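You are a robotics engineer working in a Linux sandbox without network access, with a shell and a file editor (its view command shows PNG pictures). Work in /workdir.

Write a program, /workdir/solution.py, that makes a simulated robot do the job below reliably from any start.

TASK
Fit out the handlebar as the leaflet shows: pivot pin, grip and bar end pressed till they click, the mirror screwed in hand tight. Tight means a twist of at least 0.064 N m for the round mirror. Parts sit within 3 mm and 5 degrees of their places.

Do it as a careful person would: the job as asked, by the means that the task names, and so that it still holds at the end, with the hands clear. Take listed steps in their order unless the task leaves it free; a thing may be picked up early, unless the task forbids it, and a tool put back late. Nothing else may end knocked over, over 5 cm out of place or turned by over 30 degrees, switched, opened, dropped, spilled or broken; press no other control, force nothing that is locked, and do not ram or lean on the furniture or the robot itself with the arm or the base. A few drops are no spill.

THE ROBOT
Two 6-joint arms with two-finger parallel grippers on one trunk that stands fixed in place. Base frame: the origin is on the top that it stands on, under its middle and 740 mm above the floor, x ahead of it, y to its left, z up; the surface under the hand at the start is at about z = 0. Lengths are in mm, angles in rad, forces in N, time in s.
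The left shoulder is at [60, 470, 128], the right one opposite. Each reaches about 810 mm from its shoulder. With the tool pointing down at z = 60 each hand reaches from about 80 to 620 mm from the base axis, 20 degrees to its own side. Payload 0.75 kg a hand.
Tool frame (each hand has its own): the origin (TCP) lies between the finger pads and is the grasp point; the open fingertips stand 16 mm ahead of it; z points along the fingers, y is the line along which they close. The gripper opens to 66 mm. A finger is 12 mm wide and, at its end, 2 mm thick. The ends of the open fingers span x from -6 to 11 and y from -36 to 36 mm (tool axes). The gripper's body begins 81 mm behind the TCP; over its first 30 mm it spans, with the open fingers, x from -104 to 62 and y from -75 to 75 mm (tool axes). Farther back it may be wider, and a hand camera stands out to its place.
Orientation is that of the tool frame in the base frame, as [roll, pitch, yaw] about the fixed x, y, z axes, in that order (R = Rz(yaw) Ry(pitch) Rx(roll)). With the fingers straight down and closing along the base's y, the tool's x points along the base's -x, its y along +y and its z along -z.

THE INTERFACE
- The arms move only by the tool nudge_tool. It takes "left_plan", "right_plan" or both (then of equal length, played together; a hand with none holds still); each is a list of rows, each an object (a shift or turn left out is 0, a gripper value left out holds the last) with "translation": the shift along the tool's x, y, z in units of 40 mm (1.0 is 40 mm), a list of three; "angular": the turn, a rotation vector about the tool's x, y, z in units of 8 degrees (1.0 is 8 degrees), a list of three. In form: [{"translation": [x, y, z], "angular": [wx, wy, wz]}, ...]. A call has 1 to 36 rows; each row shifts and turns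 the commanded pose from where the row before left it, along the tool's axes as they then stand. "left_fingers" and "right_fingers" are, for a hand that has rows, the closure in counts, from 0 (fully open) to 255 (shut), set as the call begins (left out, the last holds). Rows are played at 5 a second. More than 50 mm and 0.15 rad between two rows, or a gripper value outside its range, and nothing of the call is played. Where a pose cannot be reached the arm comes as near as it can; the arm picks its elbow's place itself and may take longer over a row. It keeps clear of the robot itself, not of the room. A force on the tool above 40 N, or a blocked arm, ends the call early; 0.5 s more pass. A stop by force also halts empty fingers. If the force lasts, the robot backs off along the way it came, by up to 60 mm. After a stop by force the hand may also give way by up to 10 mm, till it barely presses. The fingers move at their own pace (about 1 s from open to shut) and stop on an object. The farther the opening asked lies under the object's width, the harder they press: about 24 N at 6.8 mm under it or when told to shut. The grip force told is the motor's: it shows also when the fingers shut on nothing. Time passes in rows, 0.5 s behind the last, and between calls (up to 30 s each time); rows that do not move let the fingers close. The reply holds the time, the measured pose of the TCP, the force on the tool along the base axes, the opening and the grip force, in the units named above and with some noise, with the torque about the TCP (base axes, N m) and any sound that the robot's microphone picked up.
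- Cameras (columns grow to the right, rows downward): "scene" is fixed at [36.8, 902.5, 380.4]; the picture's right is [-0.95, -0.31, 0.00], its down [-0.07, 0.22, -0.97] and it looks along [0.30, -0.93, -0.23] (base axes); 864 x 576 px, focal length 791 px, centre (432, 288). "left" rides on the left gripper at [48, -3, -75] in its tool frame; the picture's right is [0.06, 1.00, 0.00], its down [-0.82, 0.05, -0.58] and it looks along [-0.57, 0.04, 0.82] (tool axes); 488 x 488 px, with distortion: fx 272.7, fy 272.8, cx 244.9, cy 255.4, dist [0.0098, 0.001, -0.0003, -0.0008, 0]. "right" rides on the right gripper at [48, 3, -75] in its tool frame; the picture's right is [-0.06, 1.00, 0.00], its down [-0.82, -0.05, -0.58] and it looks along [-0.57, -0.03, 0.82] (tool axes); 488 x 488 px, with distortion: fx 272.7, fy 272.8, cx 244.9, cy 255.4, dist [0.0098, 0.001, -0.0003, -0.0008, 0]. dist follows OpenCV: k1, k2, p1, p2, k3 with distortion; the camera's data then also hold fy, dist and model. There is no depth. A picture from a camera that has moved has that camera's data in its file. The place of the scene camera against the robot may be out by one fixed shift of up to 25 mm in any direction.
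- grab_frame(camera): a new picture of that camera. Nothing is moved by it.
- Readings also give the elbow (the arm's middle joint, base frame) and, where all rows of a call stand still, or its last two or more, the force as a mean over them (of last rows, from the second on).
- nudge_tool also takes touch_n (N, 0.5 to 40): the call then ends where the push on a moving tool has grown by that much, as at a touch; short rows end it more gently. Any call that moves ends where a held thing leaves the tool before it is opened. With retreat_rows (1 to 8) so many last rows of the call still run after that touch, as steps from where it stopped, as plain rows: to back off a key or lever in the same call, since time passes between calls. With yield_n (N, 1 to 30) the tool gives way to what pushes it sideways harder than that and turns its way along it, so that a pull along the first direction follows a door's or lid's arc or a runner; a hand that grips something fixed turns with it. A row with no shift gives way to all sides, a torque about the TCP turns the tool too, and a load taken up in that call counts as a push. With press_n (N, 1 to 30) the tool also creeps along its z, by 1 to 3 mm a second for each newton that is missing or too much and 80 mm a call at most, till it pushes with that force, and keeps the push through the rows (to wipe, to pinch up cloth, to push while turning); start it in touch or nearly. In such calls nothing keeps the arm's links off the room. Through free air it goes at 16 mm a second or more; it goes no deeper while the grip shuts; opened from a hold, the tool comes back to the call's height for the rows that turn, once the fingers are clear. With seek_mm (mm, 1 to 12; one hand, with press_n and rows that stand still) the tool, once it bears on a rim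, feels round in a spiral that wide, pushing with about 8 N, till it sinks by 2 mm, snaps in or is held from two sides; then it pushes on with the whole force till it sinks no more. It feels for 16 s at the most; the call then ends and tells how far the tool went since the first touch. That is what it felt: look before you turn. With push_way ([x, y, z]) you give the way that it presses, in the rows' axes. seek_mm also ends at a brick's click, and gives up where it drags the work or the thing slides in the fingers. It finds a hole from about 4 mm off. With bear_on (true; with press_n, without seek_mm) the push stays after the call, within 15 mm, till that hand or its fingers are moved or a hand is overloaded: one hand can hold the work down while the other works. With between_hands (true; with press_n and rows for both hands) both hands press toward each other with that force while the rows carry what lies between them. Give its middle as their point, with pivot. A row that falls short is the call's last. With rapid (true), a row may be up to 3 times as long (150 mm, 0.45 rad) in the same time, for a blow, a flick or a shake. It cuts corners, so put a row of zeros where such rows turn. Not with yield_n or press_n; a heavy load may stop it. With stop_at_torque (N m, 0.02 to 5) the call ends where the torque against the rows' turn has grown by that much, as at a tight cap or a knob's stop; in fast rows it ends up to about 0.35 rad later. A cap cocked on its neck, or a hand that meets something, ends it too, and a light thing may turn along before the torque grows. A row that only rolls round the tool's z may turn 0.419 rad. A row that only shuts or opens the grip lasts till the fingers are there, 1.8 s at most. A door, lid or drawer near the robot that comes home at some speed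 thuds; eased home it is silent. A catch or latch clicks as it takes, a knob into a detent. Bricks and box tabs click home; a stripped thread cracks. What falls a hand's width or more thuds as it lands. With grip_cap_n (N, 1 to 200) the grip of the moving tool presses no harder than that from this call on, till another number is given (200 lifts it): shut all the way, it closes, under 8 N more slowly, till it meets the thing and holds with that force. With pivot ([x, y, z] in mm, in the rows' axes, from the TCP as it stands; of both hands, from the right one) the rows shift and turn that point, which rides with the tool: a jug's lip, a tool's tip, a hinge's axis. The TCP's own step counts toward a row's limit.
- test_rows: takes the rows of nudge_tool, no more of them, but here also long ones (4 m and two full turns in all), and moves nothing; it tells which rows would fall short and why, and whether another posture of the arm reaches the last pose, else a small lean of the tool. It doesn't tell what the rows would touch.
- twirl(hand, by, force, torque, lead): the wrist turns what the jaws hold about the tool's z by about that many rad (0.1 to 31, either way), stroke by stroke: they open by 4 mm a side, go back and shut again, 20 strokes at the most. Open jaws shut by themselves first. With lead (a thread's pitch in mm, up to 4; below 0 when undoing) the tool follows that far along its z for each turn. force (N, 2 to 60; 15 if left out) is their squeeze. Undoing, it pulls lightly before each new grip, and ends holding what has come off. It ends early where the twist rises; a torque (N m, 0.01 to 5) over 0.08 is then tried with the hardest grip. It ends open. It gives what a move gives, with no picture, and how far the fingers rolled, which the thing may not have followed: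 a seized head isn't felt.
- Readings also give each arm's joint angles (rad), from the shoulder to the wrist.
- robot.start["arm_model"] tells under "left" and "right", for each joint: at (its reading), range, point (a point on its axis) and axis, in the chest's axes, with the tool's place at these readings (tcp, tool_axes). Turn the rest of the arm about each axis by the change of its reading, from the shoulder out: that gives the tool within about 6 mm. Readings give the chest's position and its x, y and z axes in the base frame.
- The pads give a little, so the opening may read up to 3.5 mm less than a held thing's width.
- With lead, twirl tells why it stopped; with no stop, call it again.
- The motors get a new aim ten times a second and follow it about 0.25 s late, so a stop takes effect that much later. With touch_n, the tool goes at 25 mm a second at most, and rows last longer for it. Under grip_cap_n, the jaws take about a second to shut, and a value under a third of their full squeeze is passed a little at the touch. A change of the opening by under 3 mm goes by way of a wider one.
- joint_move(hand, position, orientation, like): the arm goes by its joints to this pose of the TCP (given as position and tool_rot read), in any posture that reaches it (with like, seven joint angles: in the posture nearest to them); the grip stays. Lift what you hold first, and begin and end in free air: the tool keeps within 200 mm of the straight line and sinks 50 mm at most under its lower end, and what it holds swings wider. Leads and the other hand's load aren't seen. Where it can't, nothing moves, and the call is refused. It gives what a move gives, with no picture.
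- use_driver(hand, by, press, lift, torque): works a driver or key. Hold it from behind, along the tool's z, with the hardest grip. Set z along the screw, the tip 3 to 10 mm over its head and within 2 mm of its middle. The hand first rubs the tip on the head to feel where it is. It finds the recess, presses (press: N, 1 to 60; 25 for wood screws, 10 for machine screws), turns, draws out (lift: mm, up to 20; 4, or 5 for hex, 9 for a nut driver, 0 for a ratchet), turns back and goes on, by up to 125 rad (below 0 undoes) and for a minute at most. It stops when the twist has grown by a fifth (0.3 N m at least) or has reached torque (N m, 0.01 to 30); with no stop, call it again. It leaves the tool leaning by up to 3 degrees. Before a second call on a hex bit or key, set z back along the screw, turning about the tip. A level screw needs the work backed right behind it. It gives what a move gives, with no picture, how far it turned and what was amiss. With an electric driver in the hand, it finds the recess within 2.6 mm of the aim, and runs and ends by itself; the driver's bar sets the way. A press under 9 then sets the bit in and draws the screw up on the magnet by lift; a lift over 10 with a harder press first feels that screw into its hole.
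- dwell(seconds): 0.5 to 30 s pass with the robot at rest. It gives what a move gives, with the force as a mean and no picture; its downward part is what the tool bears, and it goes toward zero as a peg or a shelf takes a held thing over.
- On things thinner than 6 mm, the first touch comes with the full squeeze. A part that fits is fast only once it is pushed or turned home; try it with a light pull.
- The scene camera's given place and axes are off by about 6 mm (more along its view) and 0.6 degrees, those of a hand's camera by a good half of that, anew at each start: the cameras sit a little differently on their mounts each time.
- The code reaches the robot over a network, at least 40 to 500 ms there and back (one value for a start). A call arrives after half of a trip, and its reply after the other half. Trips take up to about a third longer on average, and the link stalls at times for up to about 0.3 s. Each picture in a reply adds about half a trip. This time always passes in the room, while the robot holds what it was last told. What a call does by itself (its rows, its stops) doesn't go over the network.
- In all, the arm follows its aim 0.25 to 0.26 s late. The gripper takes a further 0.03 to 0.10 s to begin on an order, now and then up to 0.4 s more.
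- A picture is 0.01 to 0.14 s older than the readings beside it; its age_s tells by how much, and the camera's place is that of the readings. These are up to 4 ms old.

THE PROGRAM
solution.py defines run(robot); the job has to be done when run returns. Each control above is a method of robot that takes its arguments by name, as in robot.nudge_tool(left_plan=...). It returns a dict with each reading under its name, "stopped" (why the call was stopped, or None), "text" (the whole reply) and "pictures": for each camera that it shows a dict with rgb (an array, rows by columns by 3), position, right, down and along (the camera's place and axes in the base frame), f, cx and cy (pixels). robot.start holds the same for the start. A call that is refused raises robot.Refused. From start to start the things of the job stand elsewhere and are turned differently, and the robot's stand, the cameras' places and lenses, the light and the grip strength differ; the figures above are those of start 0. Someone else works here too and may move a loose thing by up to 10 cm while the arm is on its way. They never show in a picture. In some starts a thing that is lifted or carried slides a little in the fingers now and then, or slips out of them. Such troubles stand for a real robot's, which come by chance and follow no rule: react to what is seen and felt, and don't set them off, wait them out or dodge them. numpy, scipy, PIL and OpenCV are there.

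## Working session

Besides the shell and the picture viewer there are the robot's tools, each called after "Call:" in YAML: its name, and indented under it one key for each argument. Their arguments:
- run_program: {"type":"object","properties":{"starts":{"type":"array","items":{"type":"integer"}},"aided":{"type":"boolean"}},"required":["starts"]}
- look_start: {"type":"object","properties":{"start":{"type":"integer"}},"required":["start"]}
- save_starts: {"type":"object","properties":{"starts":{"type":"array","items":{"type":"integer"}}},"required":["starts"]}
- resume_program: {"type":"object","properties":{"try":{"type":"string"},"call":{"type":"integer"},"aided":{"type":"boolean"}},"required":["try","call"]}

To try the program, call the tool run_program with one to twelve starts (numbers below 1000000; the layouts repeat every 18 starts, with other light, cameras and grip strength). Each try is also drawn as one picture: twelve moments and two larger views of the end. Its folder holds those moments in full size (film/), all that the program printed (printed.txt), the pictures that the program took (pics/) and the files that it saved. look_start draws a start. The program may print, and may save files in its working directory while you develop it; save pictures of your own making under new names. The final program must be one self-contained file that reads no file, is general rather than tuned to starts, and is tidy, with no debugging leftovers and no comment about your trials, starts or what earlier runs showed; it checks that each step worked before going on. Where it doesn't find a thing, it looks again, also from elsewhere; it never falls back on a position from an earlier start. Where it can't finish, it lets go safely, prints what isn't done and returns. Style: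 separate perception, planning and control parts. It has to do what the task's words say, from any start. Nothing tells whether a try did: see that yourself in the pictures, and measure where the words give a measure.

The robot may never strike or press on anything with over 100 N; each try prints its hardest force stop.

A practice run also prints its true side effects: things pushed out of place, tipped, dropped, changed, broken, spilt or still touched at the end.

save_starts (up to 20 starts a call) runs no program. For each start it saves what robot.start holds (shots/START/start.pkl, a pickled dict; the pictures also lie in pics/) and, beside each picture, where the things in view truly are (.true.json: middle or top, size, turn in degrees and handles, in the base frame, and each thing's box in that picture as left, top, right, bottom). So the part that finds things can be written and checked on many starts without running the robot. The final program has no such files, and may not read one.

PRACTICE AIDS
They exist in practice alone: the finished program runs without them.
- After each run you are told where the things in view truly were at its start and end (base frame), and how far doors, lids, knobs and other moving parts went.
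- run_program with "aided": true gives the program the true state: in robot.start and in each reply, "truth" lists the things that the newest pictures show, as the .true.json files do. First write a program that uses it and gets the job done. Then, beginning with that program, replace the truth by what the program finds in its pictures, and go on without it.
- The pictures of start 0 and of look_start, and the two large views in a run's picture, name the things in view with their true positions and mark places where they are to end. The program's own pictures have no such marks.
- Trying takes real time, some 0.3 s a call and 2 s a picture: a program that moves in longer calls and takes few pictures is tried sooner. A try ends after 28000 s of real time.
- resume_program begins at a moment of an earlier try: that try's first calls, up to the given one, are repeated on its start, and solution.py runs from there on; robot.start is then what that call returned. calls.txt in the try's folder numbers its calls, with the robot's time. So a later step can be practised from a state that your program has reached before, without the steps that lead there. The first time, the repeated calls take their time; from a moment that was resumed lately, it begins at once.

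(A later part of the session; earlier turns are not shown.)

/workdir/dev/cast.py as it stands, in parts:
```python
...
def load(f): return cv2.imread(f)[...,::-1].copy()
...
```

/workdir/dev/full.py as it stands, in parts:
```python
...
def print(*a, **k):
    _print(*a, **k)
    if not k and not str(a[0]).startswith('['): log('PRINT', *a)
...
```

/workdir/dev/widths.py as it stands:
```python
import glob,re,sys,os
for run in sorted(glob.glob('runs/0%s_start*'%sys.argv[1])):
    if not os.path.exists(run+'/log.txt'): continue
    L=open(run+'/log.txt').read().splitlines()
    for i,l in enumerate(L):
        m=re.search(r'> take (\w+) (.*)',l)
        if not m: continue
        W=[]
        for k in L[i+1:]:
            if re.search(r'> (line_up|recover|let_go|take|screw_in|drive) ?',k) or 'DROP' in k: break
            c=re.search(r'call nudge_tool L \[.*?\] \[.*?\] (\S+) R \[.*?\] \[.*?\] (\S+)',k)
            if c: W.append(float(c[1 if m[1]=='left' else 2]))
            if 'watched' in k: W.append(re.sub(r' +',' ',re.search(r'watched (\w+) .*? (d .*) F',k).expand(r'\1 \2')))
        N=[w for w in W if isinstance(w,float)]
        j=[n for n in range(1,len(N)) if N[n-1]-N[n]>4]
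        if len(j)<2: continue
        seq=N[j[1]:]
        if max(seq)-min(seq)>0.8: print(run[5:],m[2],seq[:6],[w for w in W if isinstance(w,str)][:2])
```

```bash
cd /workdir; for s in 65 69; do echo "=========== $s"; grep -v "call " runs/031_start$s/log.txt | sed -n '/> pick_up mirror/,$p' | grep -v "see .* \(stub\|grip board\|lever board\)" | cut -c1-150 | head -62; done; python dev/widths.py 'runs/031_start6[59]' | head -20
```

```text
=========== 65
[61 217s] > pick_up mirror
[61 218s] > take left mirror
[61 218s] > hover left mirror
[64 228s]   see 064_l mirror OK sup 0.72 n 98 like 0.79  moved [ 0.   0.6 -0.3] [ 0.1 -0.1  0.1]
[66 230s]   settle left True 0 from [-0.6  0.6  0.4] [ 0.  -0.1 -0.1] to [-0.6  0.6  0.4] [ 0.  -0.1 -0.1] trim [0. 0. 0. 0. 0. 0.]
[67 232s]   settle left True 0 from [-0.3  0.2  0.3] [ 0.  -0.1  0.2] to [-0.3  0.2  0.3] [ 0.  -0.1  0.2] trim [0. 0. 0. 0. 0. 0.]
[69 236s] > enter left mirror
[69 236s] VARIANT F
[70 245s] > post_observer left mirror
[75 266s]   see 075_r mirror OK sup 0.54 n 110 like 0.72 S moved [ 0.  -3.1  0.8] [-1.4 -0.5  0.3]
[75 266s]   see 075_r mirror OK sup 0.53 n 108 like 0.74 S moved [ 1.5 -6.3  0.6] [-3.  -1.   0.4]
[75 267s]   see 075_r mirror OK sup 0.62 n 112 like 0.90 S moved [ 28.6 -57.1 -15.1] [-23.6 -11.1   4.7]
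[75 267s] watched True mirror d 23.4 aside [-59.9   4.6   0. ] ang [ 1.6 25.5  0. ] F [1. 0. 3.] w 17.9
[75 267s] > post_observer left mirror
[79 290s]   see 079_r mirror NO sup 0.32 n 46 like 0.43  moved [0. 0. 0.] [0. 0. 0.]
[79 291s]   see 079_l mirror NO sup 0.23 n 244 like 0.40  moved [0. 0. 0.] [0. 0. 0.]
[79 291s]   see 079_r mirror NO sup 0.37 n 60 like 0.49 S moved [0. 0. 0.] [0. 0. 0.]
[79 292s]   see 079_l mirror NO sup 0.48 n 222 like 0.71 S moved [0. 0. 0.] [0. 0. 0.]
[79 292s]   see 079_r mirror NO sup 0.37 n 47 like 0.40 S moved [0. 0. 0.] [0. 0. 0.]
[79 293s]   see 079_l mirror NO sup 0.23 n 246 like 0.36 S moved [0. 0. 0.] [0. 0. 0.]
[79 293s] watched False mirror d 24.0 aside [-59.5   4.7   0. ] ang [ 1.9 26.1  0. ] F [ 0. -0.  3.] w 17.9
[79 293s] > line_up left mirror
[83 305s]   see 083_r mirror NO sup 0.31 n 51 like 0.47 S moved [0. 0. 0.] [0. 0. 0.]
[83 305s]   see 083_l mirror NO sup 0.28 n 231 like 0.53 S moved [0. 0. 0.] [0. 0. 0.]
[83 305s]   see 083_r mirror NO sup 0.26 n 48 like 0.45 S moved [0. 0. 0.] [0. 0. 0.]
[83 306s]   see 083_l mirror NO sup 0.38 n 256 like 0.41 S moved [0. 0. 0.] [0. 0. 0.]
[83 306s]   see 083_r mirror NO sup 0.19 n 111 like 0.09 S moved [0. 0. 0.] [0. 0. 0.]
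[83 306s]   see 083_l mirror NO sup 0.24 n 246 like 0.61 S moved [0. 0. 0.] [0. 0. 0.]
[83 306s] watched False mirror d 14.9 aside [-0.9  1.9  0. ] ang [0.1 0.6 0. ] F [5. 3. 1.] w 17.7
[88 314s]   settle left False 4 from [ 0.1 -1.5  3.6] [ 0.2 -0.4 -0.2] to [ 0.7 -0.1 -0.6] [0.1 0.1 0. ] trim [ 0.  -1.9 -0.7 -1.8  0.   1.5]
[91 318s]   see 091_r mirror NO sup 0.23 n 47 like 0.42 S moved [0. 0. 0.] [0. 0. 0.]
[91 318s]   see 091_l mirror NO sup 0.33 n 223 like 0.61 S moved [0. 0. 0.] [0. 0. 0.]
[91 319s]   see 091_r mirror NO sup 0.26 n 47 like 0.43 S moved [0. 0. 0.] [0. 0. 0.]
[91 319s]   see 091_l mirror NO sup 0.41 n 265 like 0.48 S moved [0. 0. 0.] [0. 0. 0.]
[91 319s]   see 091_r mirror NO sup 0.20 n 105 like 0.15 S moved [0. 0. 0.] [0. 0. 0.]
[91 319s]   see 091_l mirror NO sup 0.26 n 240 like 0.60 S moved [0. 0. 0.] [0. 0. 0.]
[91 319s] watched False mirror d 13.5 aside [-0.2  1.2  0. ] ang [0.2 0.1 0. ] F [4. 2. 2.] w 17.7
[92 322s]   settle left True 1 from [ 0.8 -0.1 -0.4] [0.2 0.1 0.1] to [ 0.7 -0.2 -0.3] [ 0.1  0.1 -0.8] trim [ 0.  -1.9 -0.7 -1.8  0.   0.5]
[95 327s]   see 095_r mirror NO sup 0.33 n 48 like 0.42 S moved [0. 0. 0.] [0. 0. 0.]
[95 328s]   see 095_l mirror NO sup 0.49 n 271 like 0.25 S moved [0. 0. 0.] [0. 0. 0.]
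[95 328s]   see 095_r mirror NO sup 0.31 n 46 like 0.43 S moved [0. 0. 0.] [0. 0. 0.]
[95 328s]   see 095_l mirror NO sup 0.41 n 271 like 0.27 S moved [0. 0. 0.] [0. 0. 0.]
[95 329s]   see 095_r mirror NO sup 0.19 n 102 like 0.08 S moved [0. 0. 0.] [0. 0. 0.]
[95 329s]   see 095_l mirror NO sup 0.25 n 245 like 0.57 S moved [0. 0. 0.] [0. 0. 0.]
[95 329s] watched False mirror d 13.4 aside [-0.3  0.3  0. ] ang [-0.2  0.1  0. ] F [ 1.  1. -2.] w 17.7
[96 332s] adv to 5.0 f 2 mirror d 2.9 aside [-1.9  0.8  0. ] ang [-0.2  0.3  0. ] F [7. 3. 1.] w 17.7
[99 336s]   see 099_r mirror OK sup 0.64 n 28 like 0.60 S moved [-53.2 -10.7  27.3] [-0.1 24.   8.2]
[99 337s]   see 099_l mirror NO sup 0.23 n 312 like 0.38 S moved [0. 0. 0.] [0. 0. 0.]
[99 337s]   see 099_r mirror OK sup 0.82 n 110 like 0.61 S moved [-22.2  40.5   9.7] [14.9 12.6 -5. ]
[99 337s]   see 099_l mirror OK sup 0.51 n 233 like 0.58  moved [-0.1  0.1  0. ] [ 0.1  0.  -2.5]
[99 337s]   see 099_r mirror NO sup 0.41 n 31 like 0.74 S moved [0. 0. 0.] [0. 0. 0.]
[99 338s]   see 099_l mirror NO sup 0.24 n 247 like 0.65 S moved [0. 0. 0.] [0. 0. 0.]
[99 338s] watched True mirror d 12.2 aside [44.6  4.6  0. ] ang [  4.4 -18.8   0. ] F [7. 3. 1.] w 17.7
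[100 343s] adv to 17.0 f 0 mirror d 15.9 aside [-0.3  1.6  0. ] ang [0.1 0.2 0. ] F [-8. -3. -6.] w 17.7
[103 347s]   see 103_r mirror OK sup 0.78 n 112 like 0.62 S moved [-1.6 -0.1  0.2] [-0.  -0.1  0.3]
[103 347s] watched True mirror d 16.1 aside [0.8 2.5 0. ] ang [-0.   0.2  0. ] F [-8. -3. -6.] w 17.7
[103 347s] > post_observer left mirror
[108 366s]   see 108_r mirror OK sup 0.57 n 108 like 0.64  moved [1.1 0.5 0.5] [ 0.2 -0.4  0.1]
[108 366s]   see 108_r mirror OK sup 0.62 n 110 like 0.62 S moved [ 2.7  0.7 -0.4] [ 0.1 -1.4  1.5]
[108 366s]   see 108_r mirror OK sup 0.64 n 107 like 0.70 S moved [ 5.   1.5 -2.6] [-0.   5.1  2.3]
[108 366s] watched True mirror d 16.0 aside [1.  1.1 0. ] ang [-0.5  0.2  0. ] F [-2. -1. -2.] w 17.7
[108 366s] > line_up left mirror
=========== 69
[47 197s] > pick_up mirror
[47 200s] > take left mirror
[47 200s] > hover left mirror
[50 210s]   see 050_l mirror OK sup 0.74 n 97 like 0.85  moved [0. 1. 0.] [ 0.1 -0.   0.1]
[53 213s]   settle left True 1 from [0.1 0.9 2. ] [ 0.   0.1 -0.1] to [ 0.6 -0.9 -0.4] [-0.2 -0.  -0.2] trim [ 0.   1.  -0.2 -0.2  1.2  0.2]
[57 218s]   settle left False 3 from [0.4 0.6 1.6] [ 0.4 -0.  -0. ] to [ 0.2 -0.5  0.2] [-0.1 -0.  -0. ] trim [ 0.   0.7 -0.2 -1.   2.4  0.2]
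[59 222s] > enter left mirror
[59 222s] VARIANT D
[60 229s] > post_observer left mirror
[64 252s]   see 064_r mirror NO sup 0.34 n 106 like 0.70 S moved [0. 0. 0.] [0. 0. 0.]
[64 253s]   see 064_r mirror NO sup 0.36 n 104 like 0.48 S moved [0. 0. 0.] [0. 0. 0.]
[64 253s]   see 064_r mirror OK sup 0.58 n 77 like 0.90 S moved [-22.7 -34.7   0.6] [-16.    7.1   3. ]
[64 253s] watched True mirror d 44.7 aside [-21.6 -32.9   0. ] ang [-15.7   5.2   0. ] F [-1.  0.  7.] w 15.8
[64 253s] > post_observer left mirror
[69 275s] watched False mirror d 44.8 aside [-21.8 -32.7   0. ] ang [-15.6   5.5   0. ] F [-1.  0.  7.] w 15.8
[69 275s] > line_up left mirror
[73 283s]   see 073_r mirror OK sup 0.62 n 95 like 0.82  moved [0.2 0.1 1. ] [-0.3  0.3 -0.8]
[73 284s]   see 073_r mirror OK sup 0.66 n 87 like 0.81 S moved [ 2.2 -0.2  1.3] [-0.5 -0.4 -2.8]
[73 284s]   see 073_r mirror OK sup 0.67 n 92 like 0.81 S moved [ 0.7 -0.1  1. ] [-0.7 -0.5 -8. ]
[73 284s] watched True mirror d 40.3 aside [ 2.8 -1.2  0. ] ang [ 0.4 -2.4  0. ] F [-5. -3. 10.] w 15.5
[77 290s]   see 077_r mirror NO sup 0.38 n 96 like 0.61  moved [0. 0. 0.] [0. 0. 0.]
[77 290s]   see 077_r mirror NO sup 0.50 n 104 like 0.72 S moved [0. 0. 0.] [0. 0. 0.]
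[77 290s]   see 077_r mirror NO sup 0.46 n 96 like 0.57 S moved [0. 0. 0.] [0. 0. 0.]
[77 290s] watched False mirror d 39.8 aside [4.2 4.2 0. ] ang [ 1.3 -2.7  0. ] F [-0. -1. 13.] w 16.0
[81 297s]   see 081_r mirror OK sup 0.52 n 93 like 0.54 S moved [ 41.9 -17.    6.4] [ -5.7 -19.4 -10.2]
[81 297s]   see 081_r mirror OK sup 0.51 n 103 like 0.67 S moved [-60.8  -0.8   0.2] [-1.  24.3  5.8]
[81 297s]   see 081_r mirror NO sup 0.49 n 95 like 0.59 S moved [0. 0. 0.] [0. 0. 0.]
[81 297s] watched True mirror d 47.8 aside [ 46.  -11.6   0. ] ang [ -5.7 -21.6   0. ] F [ 1. -1. 12.] w 16.0
[82 303s] adv to 5.0 f 2 mirror d 39.5 aside [4.8 6.1 0. ] ang [ 2.  -4.3  0. ] F [-12.  -2.  22.] w 16.8
[82 303s] wiggle mirror
[83 310s] wiggled mirror d 41.8 aside [-2.5 -1.   0. ] ang [ 0.1 -0.1  0. ] F [-10.  -1.   3.] w 15.8
[84 314s] adv to 4.0 f 2 mirror d 41.0 aside [1.2 4.8 0. ] ang [ 1.8 -4.2  0. ] F [ 5. -1. 30.] w 15.8
[87 318s]   see 087_r mirror NO sup 0.49 n 94 like 0.57  moved [0. 0. 0.] [0. 0. 0.]
[87 318s]   see 087_l mirror NO sup 0.31 n 287 like 0.36 S moved [0. 0. 0.] [0. 0. 0.]
[87 319s]   see 087_r mirror NO sup 0.49 n 134 like 0.43 S moved [0. 0. 0.] [0. 0. 0.]
[87 319s]   see 087_l mirror NO sup 0.28 n 298 like 0.23 S moved [0. 0. 0.] [0. 0. 0.]
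[87 319s]   see 087_r mirror OK sup 0.51 n 92 like 0.65 S moved [-4.9 -0.7  0.1] [ 0.4 -0.2  8.6]
[87 319s]   see 087_l mirror NO sup 0.29 n 313 like 0.26 S moved [0. 0. 0.] [0. 0. 0.]
[87 319s] watched False mirror d 41.0 aside [1.1 5.5 0. ] ang [ 1.8 -4.3  0. ] F [ 5. -1. 30.] w 15.8
[88 323s] adv to 17.0 f 0 mirror d 41.0 aside [1.6 6.  0. ] ang [ 1.7 -3.2  0. ] F [-9. -2. 17.] w 16.0
[91 326s]   see 091_r mirror NO sup 0.41 n 100 like 0.73  moved [0. 0. 0.] [0. 0. 0.]
[91 327s]   see 091_l mirror NO sup 0.29 n 297 like 0.23 S moved [0. 0. 0.] [0. 0. 0.]
[91 327s]   see 091_r mirror NO sup 0.49 n 143 like 0.36 S moved [0. 0. 0.] [0. 0. 0.]
[91 327s]   see 091_l mirror NO sup 0.30 n 264 like 0.31 S moved [0. 0. 0.] [0. 0. 0.]
[91 327s]   see 091_r mirror NO sup 0.40 n 106 like 0.74 S moved [0. 0. 0.] [0. 0. 0.]
[91 327s]   see 091_l mirror NO sup 0.18 n 304 like 0.24 S moved [0. 0. 0.] [0. 0. 0.]
[91 327s] watched False mirror d 40.8 aside [1.7 6.1 0. ] ang [ 1.6 -3.2  0. ] F [-9. -3. 16.] w 16.0
[91 327s] > post_observer left mirror
[96 354s]   see 096_r mirror NO sup 0.44 n 110 like 0.65 S moved [0. 0. 0.] [0. 0. 0.]
[96 354s]   see 096_l mirror NO sup 0.28 n 259 like 0.09 S moved [0. 0. 0.] [0. 0. 0.]
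[96 354s]   see 096_r mirror NO sup 0.45 n 110 like 0.66 S moved [0. 0. 0.] [0. 0. 0.]
[96 355s]   see 096_l mirror NO sup 0.18 n 225 like 0.30 S moved [0. 0. 0.] [0. 0. 0.]
[96 355s]   see 096_r mirror NO sup 0.47 n 111 like 0.67 S moved [0. 0. 0.] [0. 0. 0.]
[96 355s]   see 096_l mirror NO sup 0.16 n 188 like 0.00 S moved [0. 0. 0.] [0. 0. 0.]
[96 355s] watched False mirror d 40.8 aside [1.8 6.6 0. ] ang [ 1.5 -3.   0. ] F [-3. -1. 21.] w 16.0
[96 355s] > line_up left mirror
[100 365s]   see 100_r mirror NO sup 0.46 n 104 like 0.71 S moved [0. 0. 0.] [0. 0. 0.]
[100 365s]   see 100_l mirror NO sup 0.29 n 250 like 0.07 S moved [0. 0. 0.] [0. 0. 0.]
[100 365s]   see 100_r mirror NO sup 0.45 n 113 like 0.72 S moved [0. 0. 0.] [0. 0. 0.]
[100 365s]   see 100_l mirror NO sup 0.15 n 182 like 0.23 S moved [0. 0. 0.] [0. 0. 0.]
[100 366s]   see 100_r mirror NO sup 0.49 n 131 like 0.51 S moved [0. 0. 0.] [0. 0. 0.]
[100 366s]   see 100_l mirror NO sup 0.21 n 186 like 0.27 S moved [0. 0. 0.] [0. 0. 0.]
```

```bash
cd /workdir; grep -n "out of reach" runs/031_start69/log.txt | cut -c1-330 | head -5; grep -n -B6 -A3 "out of reach" runs/031_start69/log.txt | cut -c1-200 | head -40; grep -v "call " runs/031_start64/log.txt | sed -n '/entered at/,/> regrip/p' | grep -v "see " | cut -c1-150 | head -20
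```

```text
318:[148 524s] REPLY nudge_tool ['left hand out of reach, approached as far as the arm can: row 5 (row 5: joint 5 at its end (1 is at the shoulder); short by 1.0 mm and 0.14 rad)']
320:[148 524s] PRINT fit the mirror: a move ended early (out of reach)
323:[150 527s] REPLY nudge_tool ['left hand out of reach, approached as far as the arm can: row 2 (row 2: joint 5 at its end (1 is at the shoulder); short by 4.0 mm and 0.0 rad)']
325:[150 527s] PRINT fit the mirror: a move ended early (out of reach)
328:[152 530s] REPLY nudge_tool ['left hand out of reach, approached as far as the arm can: row 2 (row 2: joint 5 at its end (1 is at the shoulder); short by 4.0 mm and 0.0 rad)']
312-[143 512s] adv to 3.0 f 5 mirror d 4.2 aside [-2.2  4.6  0. ] ang [ 0.1 -0.1  0. ] F [13.  5.  8.] w 14.0
313-[144 515s]    call nudge_tool L [235.1, 43.5, 274.5] [6.7, -16.3, 6.2] 13.8 R [192.2, -51.7, 168.7] [0.4, 0.6, -0.3] 65.8 t 300.4
314-[145 517s]    call nudge_tool L [238.2, 48.0, 275.4] [7.0, -19.4, 7.1] 13.8 R [192.2, -51.7, 168.8] [0.1, -0.1, -1.0] 65.8 t 302.6
315-[145 517s] turned [1.57 3.  ] False tz [-0.01  0.03  0.02] mirror d 4.3 aside [5.9 2.7 0. ] ang [ 0.3 -0.7  0. ] F [20.  6.  7.] w 13.8
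316-[146 519s]    call nudge_tool L [235.4, 44.7, 276.5] [0.5, 5.3, -0.1] 12.8 R [192.2, -51.7, 168.8] [-0.2, 1.2, -1.2] 65.8 t 304.7
317-[147 521s]    call nudge_tool L [235.4, 40.8, 274.8] [-0.3, 10.0, -1.5] 12.5 R [192.3, -51.7, 168.9] [0.4, 0.2, 0.6] 65.8 t 306.8
318:[148 524s] REPLY nudge_tool ['left hand out of reach, approached as far as the arm can: row 5 (row 5: joint 5 at its end (1 is at the shoulder); short by 1.0 mm and 0.14 rad)']
319-[148 524s]    call nudge_tool L [236.8, 37.3, 273.9] [-2.4, 12.7, 2.3] 12.5 R [192.3, -51.7, 169.0] [0.8, -0.1, -0.6] 65.8 t 308.5
320:[148 524s] PRINT fit the mirror: a move ended early (out of reach)
321-[148 524s] > recover
322-[149 526s]    call dwell L [236.9, 37.2, 274.0] [-1.6, 11.3, 1.9] 12.5 R [192.3, -51.7, 169.0] [-0.3, 0.6, -0.4] 65.8 t 310.7
323:[150 527s] REPLY nudge_tool ['left hand out of reach, approached as far as the arm can: row 2 (row 2: joint 5 at its end (1 is at the shoulder); short by 4.0 mm and 0.0 rad)']
324-[150 527s]    call nudge_tool L [236.9, 36.2, 274.0] [-0.1, 2.9, 6.8] 12.5 R [192.3, -51.7, 169.0] [0.3, 1.2, -0.1] 65.8 t 311.8
325:[150 527s] PRINT fit the mirror: a move ended early (out of reach)
326-[150 527s] > recover
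327-[151 529s]    call dwell L [236.8, 36.2, 274.0] [0.1, 1.2, 5.1] 12.5 R [192.3, -51.7, 169.1] [-0.1, -0.2, 0.1] 65.8 t 313.9
328:[152 530s] REPLY nudge_tool ['left hand out of reach, approached as far as the arm can: row 2 (row 2: joint 5 at its end (1 is at the shoulder); short by 4.0 mm and 0.0 rad)']
329-[152 530s]    call nudge_tool L [236.2, 36.7, 274.0] [-1.0, 5.6, -2.4] 12.5 R [192.3, -51.7, 169.1] [-0.1, 0.2, -0.3] 65.8 t 315.0
330:[152 530s] PRINT fit the mirror: a move ended early (out of reach)
331-[152 530s] > recover
332-[153 532s]    call dwell L [235.9, 36.5, 274.1] [0.1, 5.6, -3.5] 12.5 R [192.3, -51.7, 169.2] [0.1, 0.7, -0.5] 65.8 t 317.1
333:[154 533s] REPLY nudge_tool ['left hand out of reach, approached as far as the arm can: row 2 (row 2: joint 5 at its end (1 is at the shoulder); short by 4.0 mm and 0.0 rad)']
334-[154 533s]    call nudge_tool L [235.3, 37.1, 274.0] [2.3, -5.0, 1.8] 12.5 R [192.3, -51.7, 169.2] [0.6, 0.6, 0.2] 65.8 t 318.2
335:[154 533s] PRINT fit the mirror: a move ended early (out of reach)
336-[154 533s] > recover
337-[155 535s]    call dwell L [235.2, 37.1, 274.1] [2.4, -5.7, 0.4] 12.5 R [192.3, -51.7, 169.2] [0.0, 0.2, -0.3] 65.8 t 320.3
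338:[156 536s] REPLY nudge_tool ['left hand out of reach, approached as far as the arm can: row 2 (row 2: joint 5 at its end (1 is at the shoulder); short by 5.0 mm and 0.0 rad)']
339-[156 536s]    call nudge_tool L [235.1, 36.3, 280.7] [-1.9, 6.5, -8.3] 12.5 R [192.3, -51.7, 169.2] [1.1, 0.4, -0.8] 65.8 t 321.4
340:[156 536s] PRINT fit the mirror: a move ended early (out of reach)
341-[156 536s] > recover
342-[157 537s]    call dwell L [235.0, 36.2, 281.2] [-0.2, 6.2, -7.5] 12.5 R [192.4, -51.6, 169.2] [0.2, 0.2, -0.5] 65.8 t 323.5
343:[158 539s] REPLY nudge_tool ['left hand out of reach, approached as far as the arm can: row 2 (row 2: joint 5 at its end (1 is at the shoulder); short by 4.0 mm and 0.017 rad)']
344-[158 539s]    call nudge_tool L [233.5, 38.8, 281.2] [-0.2, 1.6, -5.1] 12.5 R [192.4, -51.6, 169.2] [0.1, -0.2, -0.9] 65.8 t 324.7
345:[158 539s] PRINT fit the mirror: a move ended early (out of reach)
346-[158 539s] > recover
347-[159 540s]    call dwell L [233.2, 39.2, 282.8] [-0.9, 3.3, -5.9] 12.5 R [192.4, -51.6, 169.2] [0.1, 1.4, -0.6] 65.8 t 326.8
348:[160 541s] REPLY nudge_tool ['left hand out of reach, approached as far as the arm can: row 2 (row 2: joint 5 at its end (1 is at the shoulder); short by 4.0 mm and 0.017 rad)']
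349-[160 541s]    call nudge_tool L [232.7, 40.4, 284.8] [3.2, -10.5, 3.9] 12.5 R [192.4, -51.6, 169.3] [-0.2, 0.9, 0.1] 65.8 t 327.9
350:[160 541s] PRINT fit the mirror: a move ended early (out of reach)
351-[160 541s] STEP fit the mirror False sim 327 s cpu 78 s
[80 298s] entered at -120.6 d 5.2 wrist 2.67
[81 300s] adv to 3.0 f 5 mirror d 5.2 aside [0.1 0.  0. ] ang [-0.  -0.1  0. ] F [10.  6.  9.] w 19.3
[82 302s] adv to 8.5 f 0 mirror d 6.6 aside [-0.1  0.1  0. ] ang [-0.1  0.1  0. ] F [-10.  -4.  -7.] w 19.3
[85 307s] watched True mirror d 6.9 aside [-0.  -0.3  0. ] ang [-0.4  0.1  0. ] F [-8. -6. -6.] w 19.3
[85 307s] lifted to d 6.9
[88 316s] turned [-2.11] False tz [-0.2  -0.11 -0.03] mirror d 5.3 aside [-0.1 -0.6  0. ] ang [-0.2  0.3  0. ] F [-10.  -5.  -6.] w 19.3
[89 318s] adv to 4.0 f 2 mirror d 5.2 aside [-0.1 -0.3  0. ] ang [-0.   0.3  0. ] F [10.  6.  5.] w 19.3
[90 319s] adv to 3.0 f 5 mirror d 5.2 aside [ 0.3 -0.2  0. ] ang [ 0.1 -0.1  0. ] F [9. 5. 7.] w 19.3
[93 323s] watched True mirror d 5.2 aside [-0.1 -0.2  0. ] ang [0.3 0.1 0. ] F [8. 4. 6.] w 19.3
[93 323s] starting at -0.2 d 5.2
[93 323s] > screw_in left
[96 331s] turned [2.19 3.  ] False tz [-0.11 -0.54  0.03] mirror d 4.7 aside [-0.2  0.5  0. ] ang [ 0.1 -0.1  0. ] F [ -1.  -3. -13.] w 19.3
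[96 331s] > regrip_mirror left
```

```bash
cd /workdir; python - <<'E'
import pickle
s=pickle.load(open('shots/0/start.pkl','rb'))
m=s['arm_model']['left']
js = m['joints'] if isinstance(m,dict) and 'joints' in m else m
for j in js if isinstance(js,list) else js.items(): print(j)
E
sed -n 90,170p src/b_shapes.py; cat dev/dry.py | head -60
```

```text
('at', [-0.00087, -0.05306, 0.0, 1.44269, -0.00244, 1.76243, -0.00332])
('range', [[-3.05433, 3.05433], [-1.81514, 1.22173], [0.0, 0.0], [0.03491, 3.10669], [-3.05433, 3.05433], [-1.8326, 2.19911], [-3.05433, 3.05433]])
('point', [[60.0, 470.0, -48.0], [60.0, 470.0, 0.0], [60.0, 470.0, 0.0], [103.6, 470.0, 302.8], [300.3, 470.2, 338.8], [398.7, 470.3, 356.8], [397.6, 470.6, 252.1]])
('axis', [[0.0, 0.0, -1.0], [-0.0009, 1.0, 0.0], [0.0, 0.0, 0.0], [-0.0009, 1.0, 0.0], [-0.9836, -0.0009, -0.1802], [-0.0014, 1.0, 0.0025], [0.0105, -0.0025, 0.9999]])
('slides', [False, False, False, False, False, False, False])
('tcp', [396.6, 470.8, 157.1])
('tool_axes', [[-1.0, 0.0011, 0.0097], [0.0011, 1.0, 0.0024], [-0.0097, 0.0025, -1.0]])

def lever_board_shape():
    return board_shape([block(0, 85.3, 13.4, 13.4, 22.2), block(-66.3, -24.9, 13.8, 13.8, 20.1),
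                        block(25, 0, 6.8, 12.9, 19.5), block(40, -95, 6, 6, 33)])


def grip_board_shape():
    cradles = [(-35, -20, 15), (35, -20, 15), (-35, 65, 18), (35, 65, 18), (22, -95, 11), (56, -95, 15)]
    return board_shape([block(x, y, 4, half, 22, trust=0) for x, y, half in cradles]
                       + [block(-60, -95, 7, 16, 21, trust=0)])


def leaflet_shape():
    """The sloping sheet, its large picture and its prop. The origin is mid lower edge, x points away."""
    slope = spin(EY, -np.arctan2(265, 134))
    sheet = place(slope, box((0, 297), (-210, 210), (-1, 0), None).points)
    picture = place(slope, box((14, 75), (-176, -32), (0.1, 0.2), None).points)
    prop = [(x, y, z) for x, z in ((6, 0), (134, 252), (193, 0)) for y in (-206, 206)]
    return [Piece(sheet, "paper", creases=False), Piece(picture, "navy", creases=False), Piece(prop, "paper", trust=0)]


def trunk_shape():
    """The robot's own feet and mast."""
    feet = [lathe(2, [(0, 105), (130, 105), (175, 92)], "black", at=(60, y, 0), sides=24, trust=0) for y in (-470, 470)]
    return feet + [rod(2, 0, 700, 66, "black", sides=12, trust=0)]


BOUNDS = [box(*limits, "paper", trust=0) for limits in (        # walls that the arms stay within
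    ((-400, -20), (-250, 250), (0, 900)), ((690, 900), (-800, 900), (0, 900)),
    ((-400, 900), (-800, -575), (0, 900)), ((0, 900), (590, 900), (0, 120)))]
ARM_LINK = [rod(2, -35, 335, 45, "black", sides=12, trust=0)]
HAND_CAMERA = [box((32, 68), (-22, 22), (-110, -66), "black", trust=0)]
SWEPT_HAND = [lathe(2, [(-220, 108), (-105, 108), (-66, 80), (16, 42)], "black", sides=12, trust=0)]


@functools.lru_cache(maxsize=None)
def gripper_shape(width):
    """The fingers at a whole number of millimetres of opening, and the body behind them."""
    wedge = [(8.6, -0.1, 16), (8.6, 1.8, 16), (-1.3, -0.1, 16), (-1.3, 1.8, 16),
             (-25.1, 6.5, -50), (-25.1, 20, -50), (19, 6, -37), (20.2, 26.1, -40.7)]
    root = [(x, y, z) for x, z in ((-25, -50), (21, -38), (26, -44), (28, -52), (26, -80), (-25, -80))
            for y in (6.5, 29)]
    pieces = [box((-32, 32), (-75, 75), (-110, -78), "black", trust=0),
              box((-104, 32), (-28, 28), (-220, -105), "black", trust=0)]
    for side in (-1, 1):
        for points, trust in ((wedge, 1), (root, 0)):
            pieces.append(Piece((np.array(points) + EY * width / 2) * (1, side, 1), "black",
                                trust=trust, creases=False))
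    return pieces


@dataclass(eq=False)
class Kind:
    """A sort of thing. A part has a seat on the stub and comes off it along its axis."""
    name: str
    shape: list
    seat: np.ndarray = None
    axis: np.ndarray = None
    round: bool = False


STUB = Kind("handlebar stub", stub_shape())
LEVER_BOARD = Kind("lever board", lever_board_shape())
GRIP_BOARD = Kind("grip board", grip_board_shape())
LEAFLET = Kind("leaflet", leaflet_shape())
STAND = Kind("surroundings", trunk_shape() + BOUNDS)
LEVER = Kind("brake lever", lever_shape(), shift(*PIN_HOLE[:2], 85.55), EY)
PIN = Kind("pivot pin", pin_shape(), shift(*PIN_HOLE - 5.6 * EZ), EZ, True)
RING = Kind("thrust ring", ring_shape(), shift(-23.5, 0, BAR_Z), EX, True)
TUBE = Kind("throttle tube", tube_shape(), shift(38.5, 0, BAR_Z), EX, True)
GRIP = Kind("hand grip", grip_shape(), shift(43, 0, BAR_Z), EX, True)
PLUG = Kind("bar end", bar_end_shape(), shift(BAR_END, 0, BAR_Z), EX, True)
MIRROR = Kind("mirror", mirror_shape(), shift(*BOSS - 10 * EZ), EZ)
PARTS = (LEVER, PIN, RING, TUBE, GRIP, PLUG, MIRROR)
SLABS = [kind.shape[0] for kind in (STUB, LEVER_BOARD, GRIP_BOARD)]        # what a part may lie on

HOLDERS = {RING: (GRIP_BOARD, shift(-60, -95, 30)), TUBE: (GRIP_BOARD, shift(-0.5, -20, 31)),
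           GRIP: (GRIP_BOARD, shift(-1, 65, 35)), PLUG: (GRIP_BOARD, shift(42, -95, 29)),
           MIRROR: (LEVER_BOARD, shift(0, 85.3, 12))}


"""planning-only dry run: ideal arms, perfect knowledge. dry.py [-v] starts..."""
import sys; exec(open('/workdir/dev/lib.py').read())
V='-v' in sys.argv; EXTRA={2:(267,144,17),3:(193,236,17),9:(420,180,17),12:(400,130,17),17:(200,200,17)}
class FakeRobot:
    class Refused(Exception): pass
    def __init__(s,st): s.start=st
def set_arm(arm,tool,width=None):
    arm.reading=tool; arm.joints=solve_joints(arm.side,tool); arm._model=arm.model(tool)
    if width is not None: arm.width=width
STAT={}
def play(self,aims,**o):
    for h,p in aims.items():
        set_arm(h.arm,p[-1]); h.command=p[-1]; STAT['rows']=STAT.get('rows',0)+len(p)
        room=joint_room(solve_joints(h.side,np.array(p))).min()
        if room<-.13: print('    LIMIT',h.side,round(room,2))
Rig.play=play; Rig.call=lambda s,*a,**k:None; Rig.pictures=lambda s,*sides:{}
Hand.aim=lambda s,j,force=0:posture(s.side,j).tool; Hand.fix_command=lambda s:None
Hand.settle=lambda s,goal,*a,**k:set_arm(s.arm,goal)
Arm.find_mount=lambda s,p:None
W=[20]
def grip(s,width,cap=0): s.arm.width=min(width,66) if width else W[0]-1
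Hand.grip=grip
Looking.look=lambda s,*a,**k:({},True); Looking.sees=lambda s,*a,**k:True
Fitting.watch=lambda s,*a,**k:True
_hover=Handling.hover
def hover(s,side,kind,options):
    hold=_hover(s,side,kind,options); goal=s.world[kind].pose@hold.tool; W[0]=hold.width; T=hold.tool
    OUT.append('%s[%s x%.0f lean %.0f cost %.1f open %.0f'%(kind.name.split()[-1],side[0],T[0,3],np.degrees(np.arccos(min(1,-goal[2,2]))),hold.cost,hold.opening)); return hold
Handling.hover=hover
for _n in ('hand_over','lay_down'):
    def _f(s,*a,_g=getattr(Handling,_n),_n=_n):
        t=time.time(); r=_g(s,*a); OUT.append('%s=%s(%.0fs)'%(_n.upper(),r,time.time()-t)); return r
    setattr(Handling,_n,_f)
_post=Fitting.post_observer
def post(s,side,kind,eyes):
    _post(s,side,kind,eyes); e=place(inverse(s.seat(kind)),s.eye(OTHER[side]))-kind.axis*MOUTHS[kind][0]-MOUTHS[kind][1]
    OUT[-1]+=' fit lean %.0f obs %.0f el %.0f az %.0f]'%(np.degrees(np.arccos(min(1,-s.hands[side].pose[2,2]))),np.linalg.norm(e),np.degrees(np.arcsin(e[2]/np.linalg.norm(e))),np.degrees(np.arctan2(e[1],e[0])))
Fitting.post_observer=post
_drive=Fitting.drive
def drive(s,side,kind):
    s.advance(side,kind,8 if kind is RING else 0); s.rig.clicked=True; return True
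Fitting.drive=drive
_turn=Fitting.turn_mirror; N=[0]
def turn(s,side,*a,**k): s.advance(side,MIRROR,1); _turn(s,side,*a,**k); N[0]+=1; return N[0]>2
Fitting.turn_mirror=turn
_slide=Handling.slide_stub
def slide(s,path,chosen):
    _slide(s,path,chosen); OUT.append('slide->%s'%(s.stub_spot()/(1,1,DEG)).round())
Handling.slide_stub=slide
Job.survey=lambda s:[set_arm(s.world.arms[k],overhead(k,*SURVEY[1])) for k in SHOULDERS]
TRIES=1
def make(s):
    st=load_start(s); job=Job(FakeRobot(st)); T=truth(s); put_truth(job.world,T); w=job.world
    if not w[PIN].known: w.put(PIN,shift(*EXTRA[s]),spread(1,1))
    if not w[LEAFLET].known: w.put(LEAFLET,flat_pose(620-96,0,0),spread(1,1))
    t=T['brake lever']
    if t['tilt']>2:
        def hang(p):
            L=flat_pose(*t['centre'][:2],t['yaw']*DEG,t['centre'][2])@spin((np.cos(p),np.sin(p),0),t['tilt']*DEG)@shift(-73,-14,0)
            pts=place(L,part_points(LEVER)); return L,gaps_to(w.solids([LEVER]),pts,np.zeros(len(pts))).min()
```

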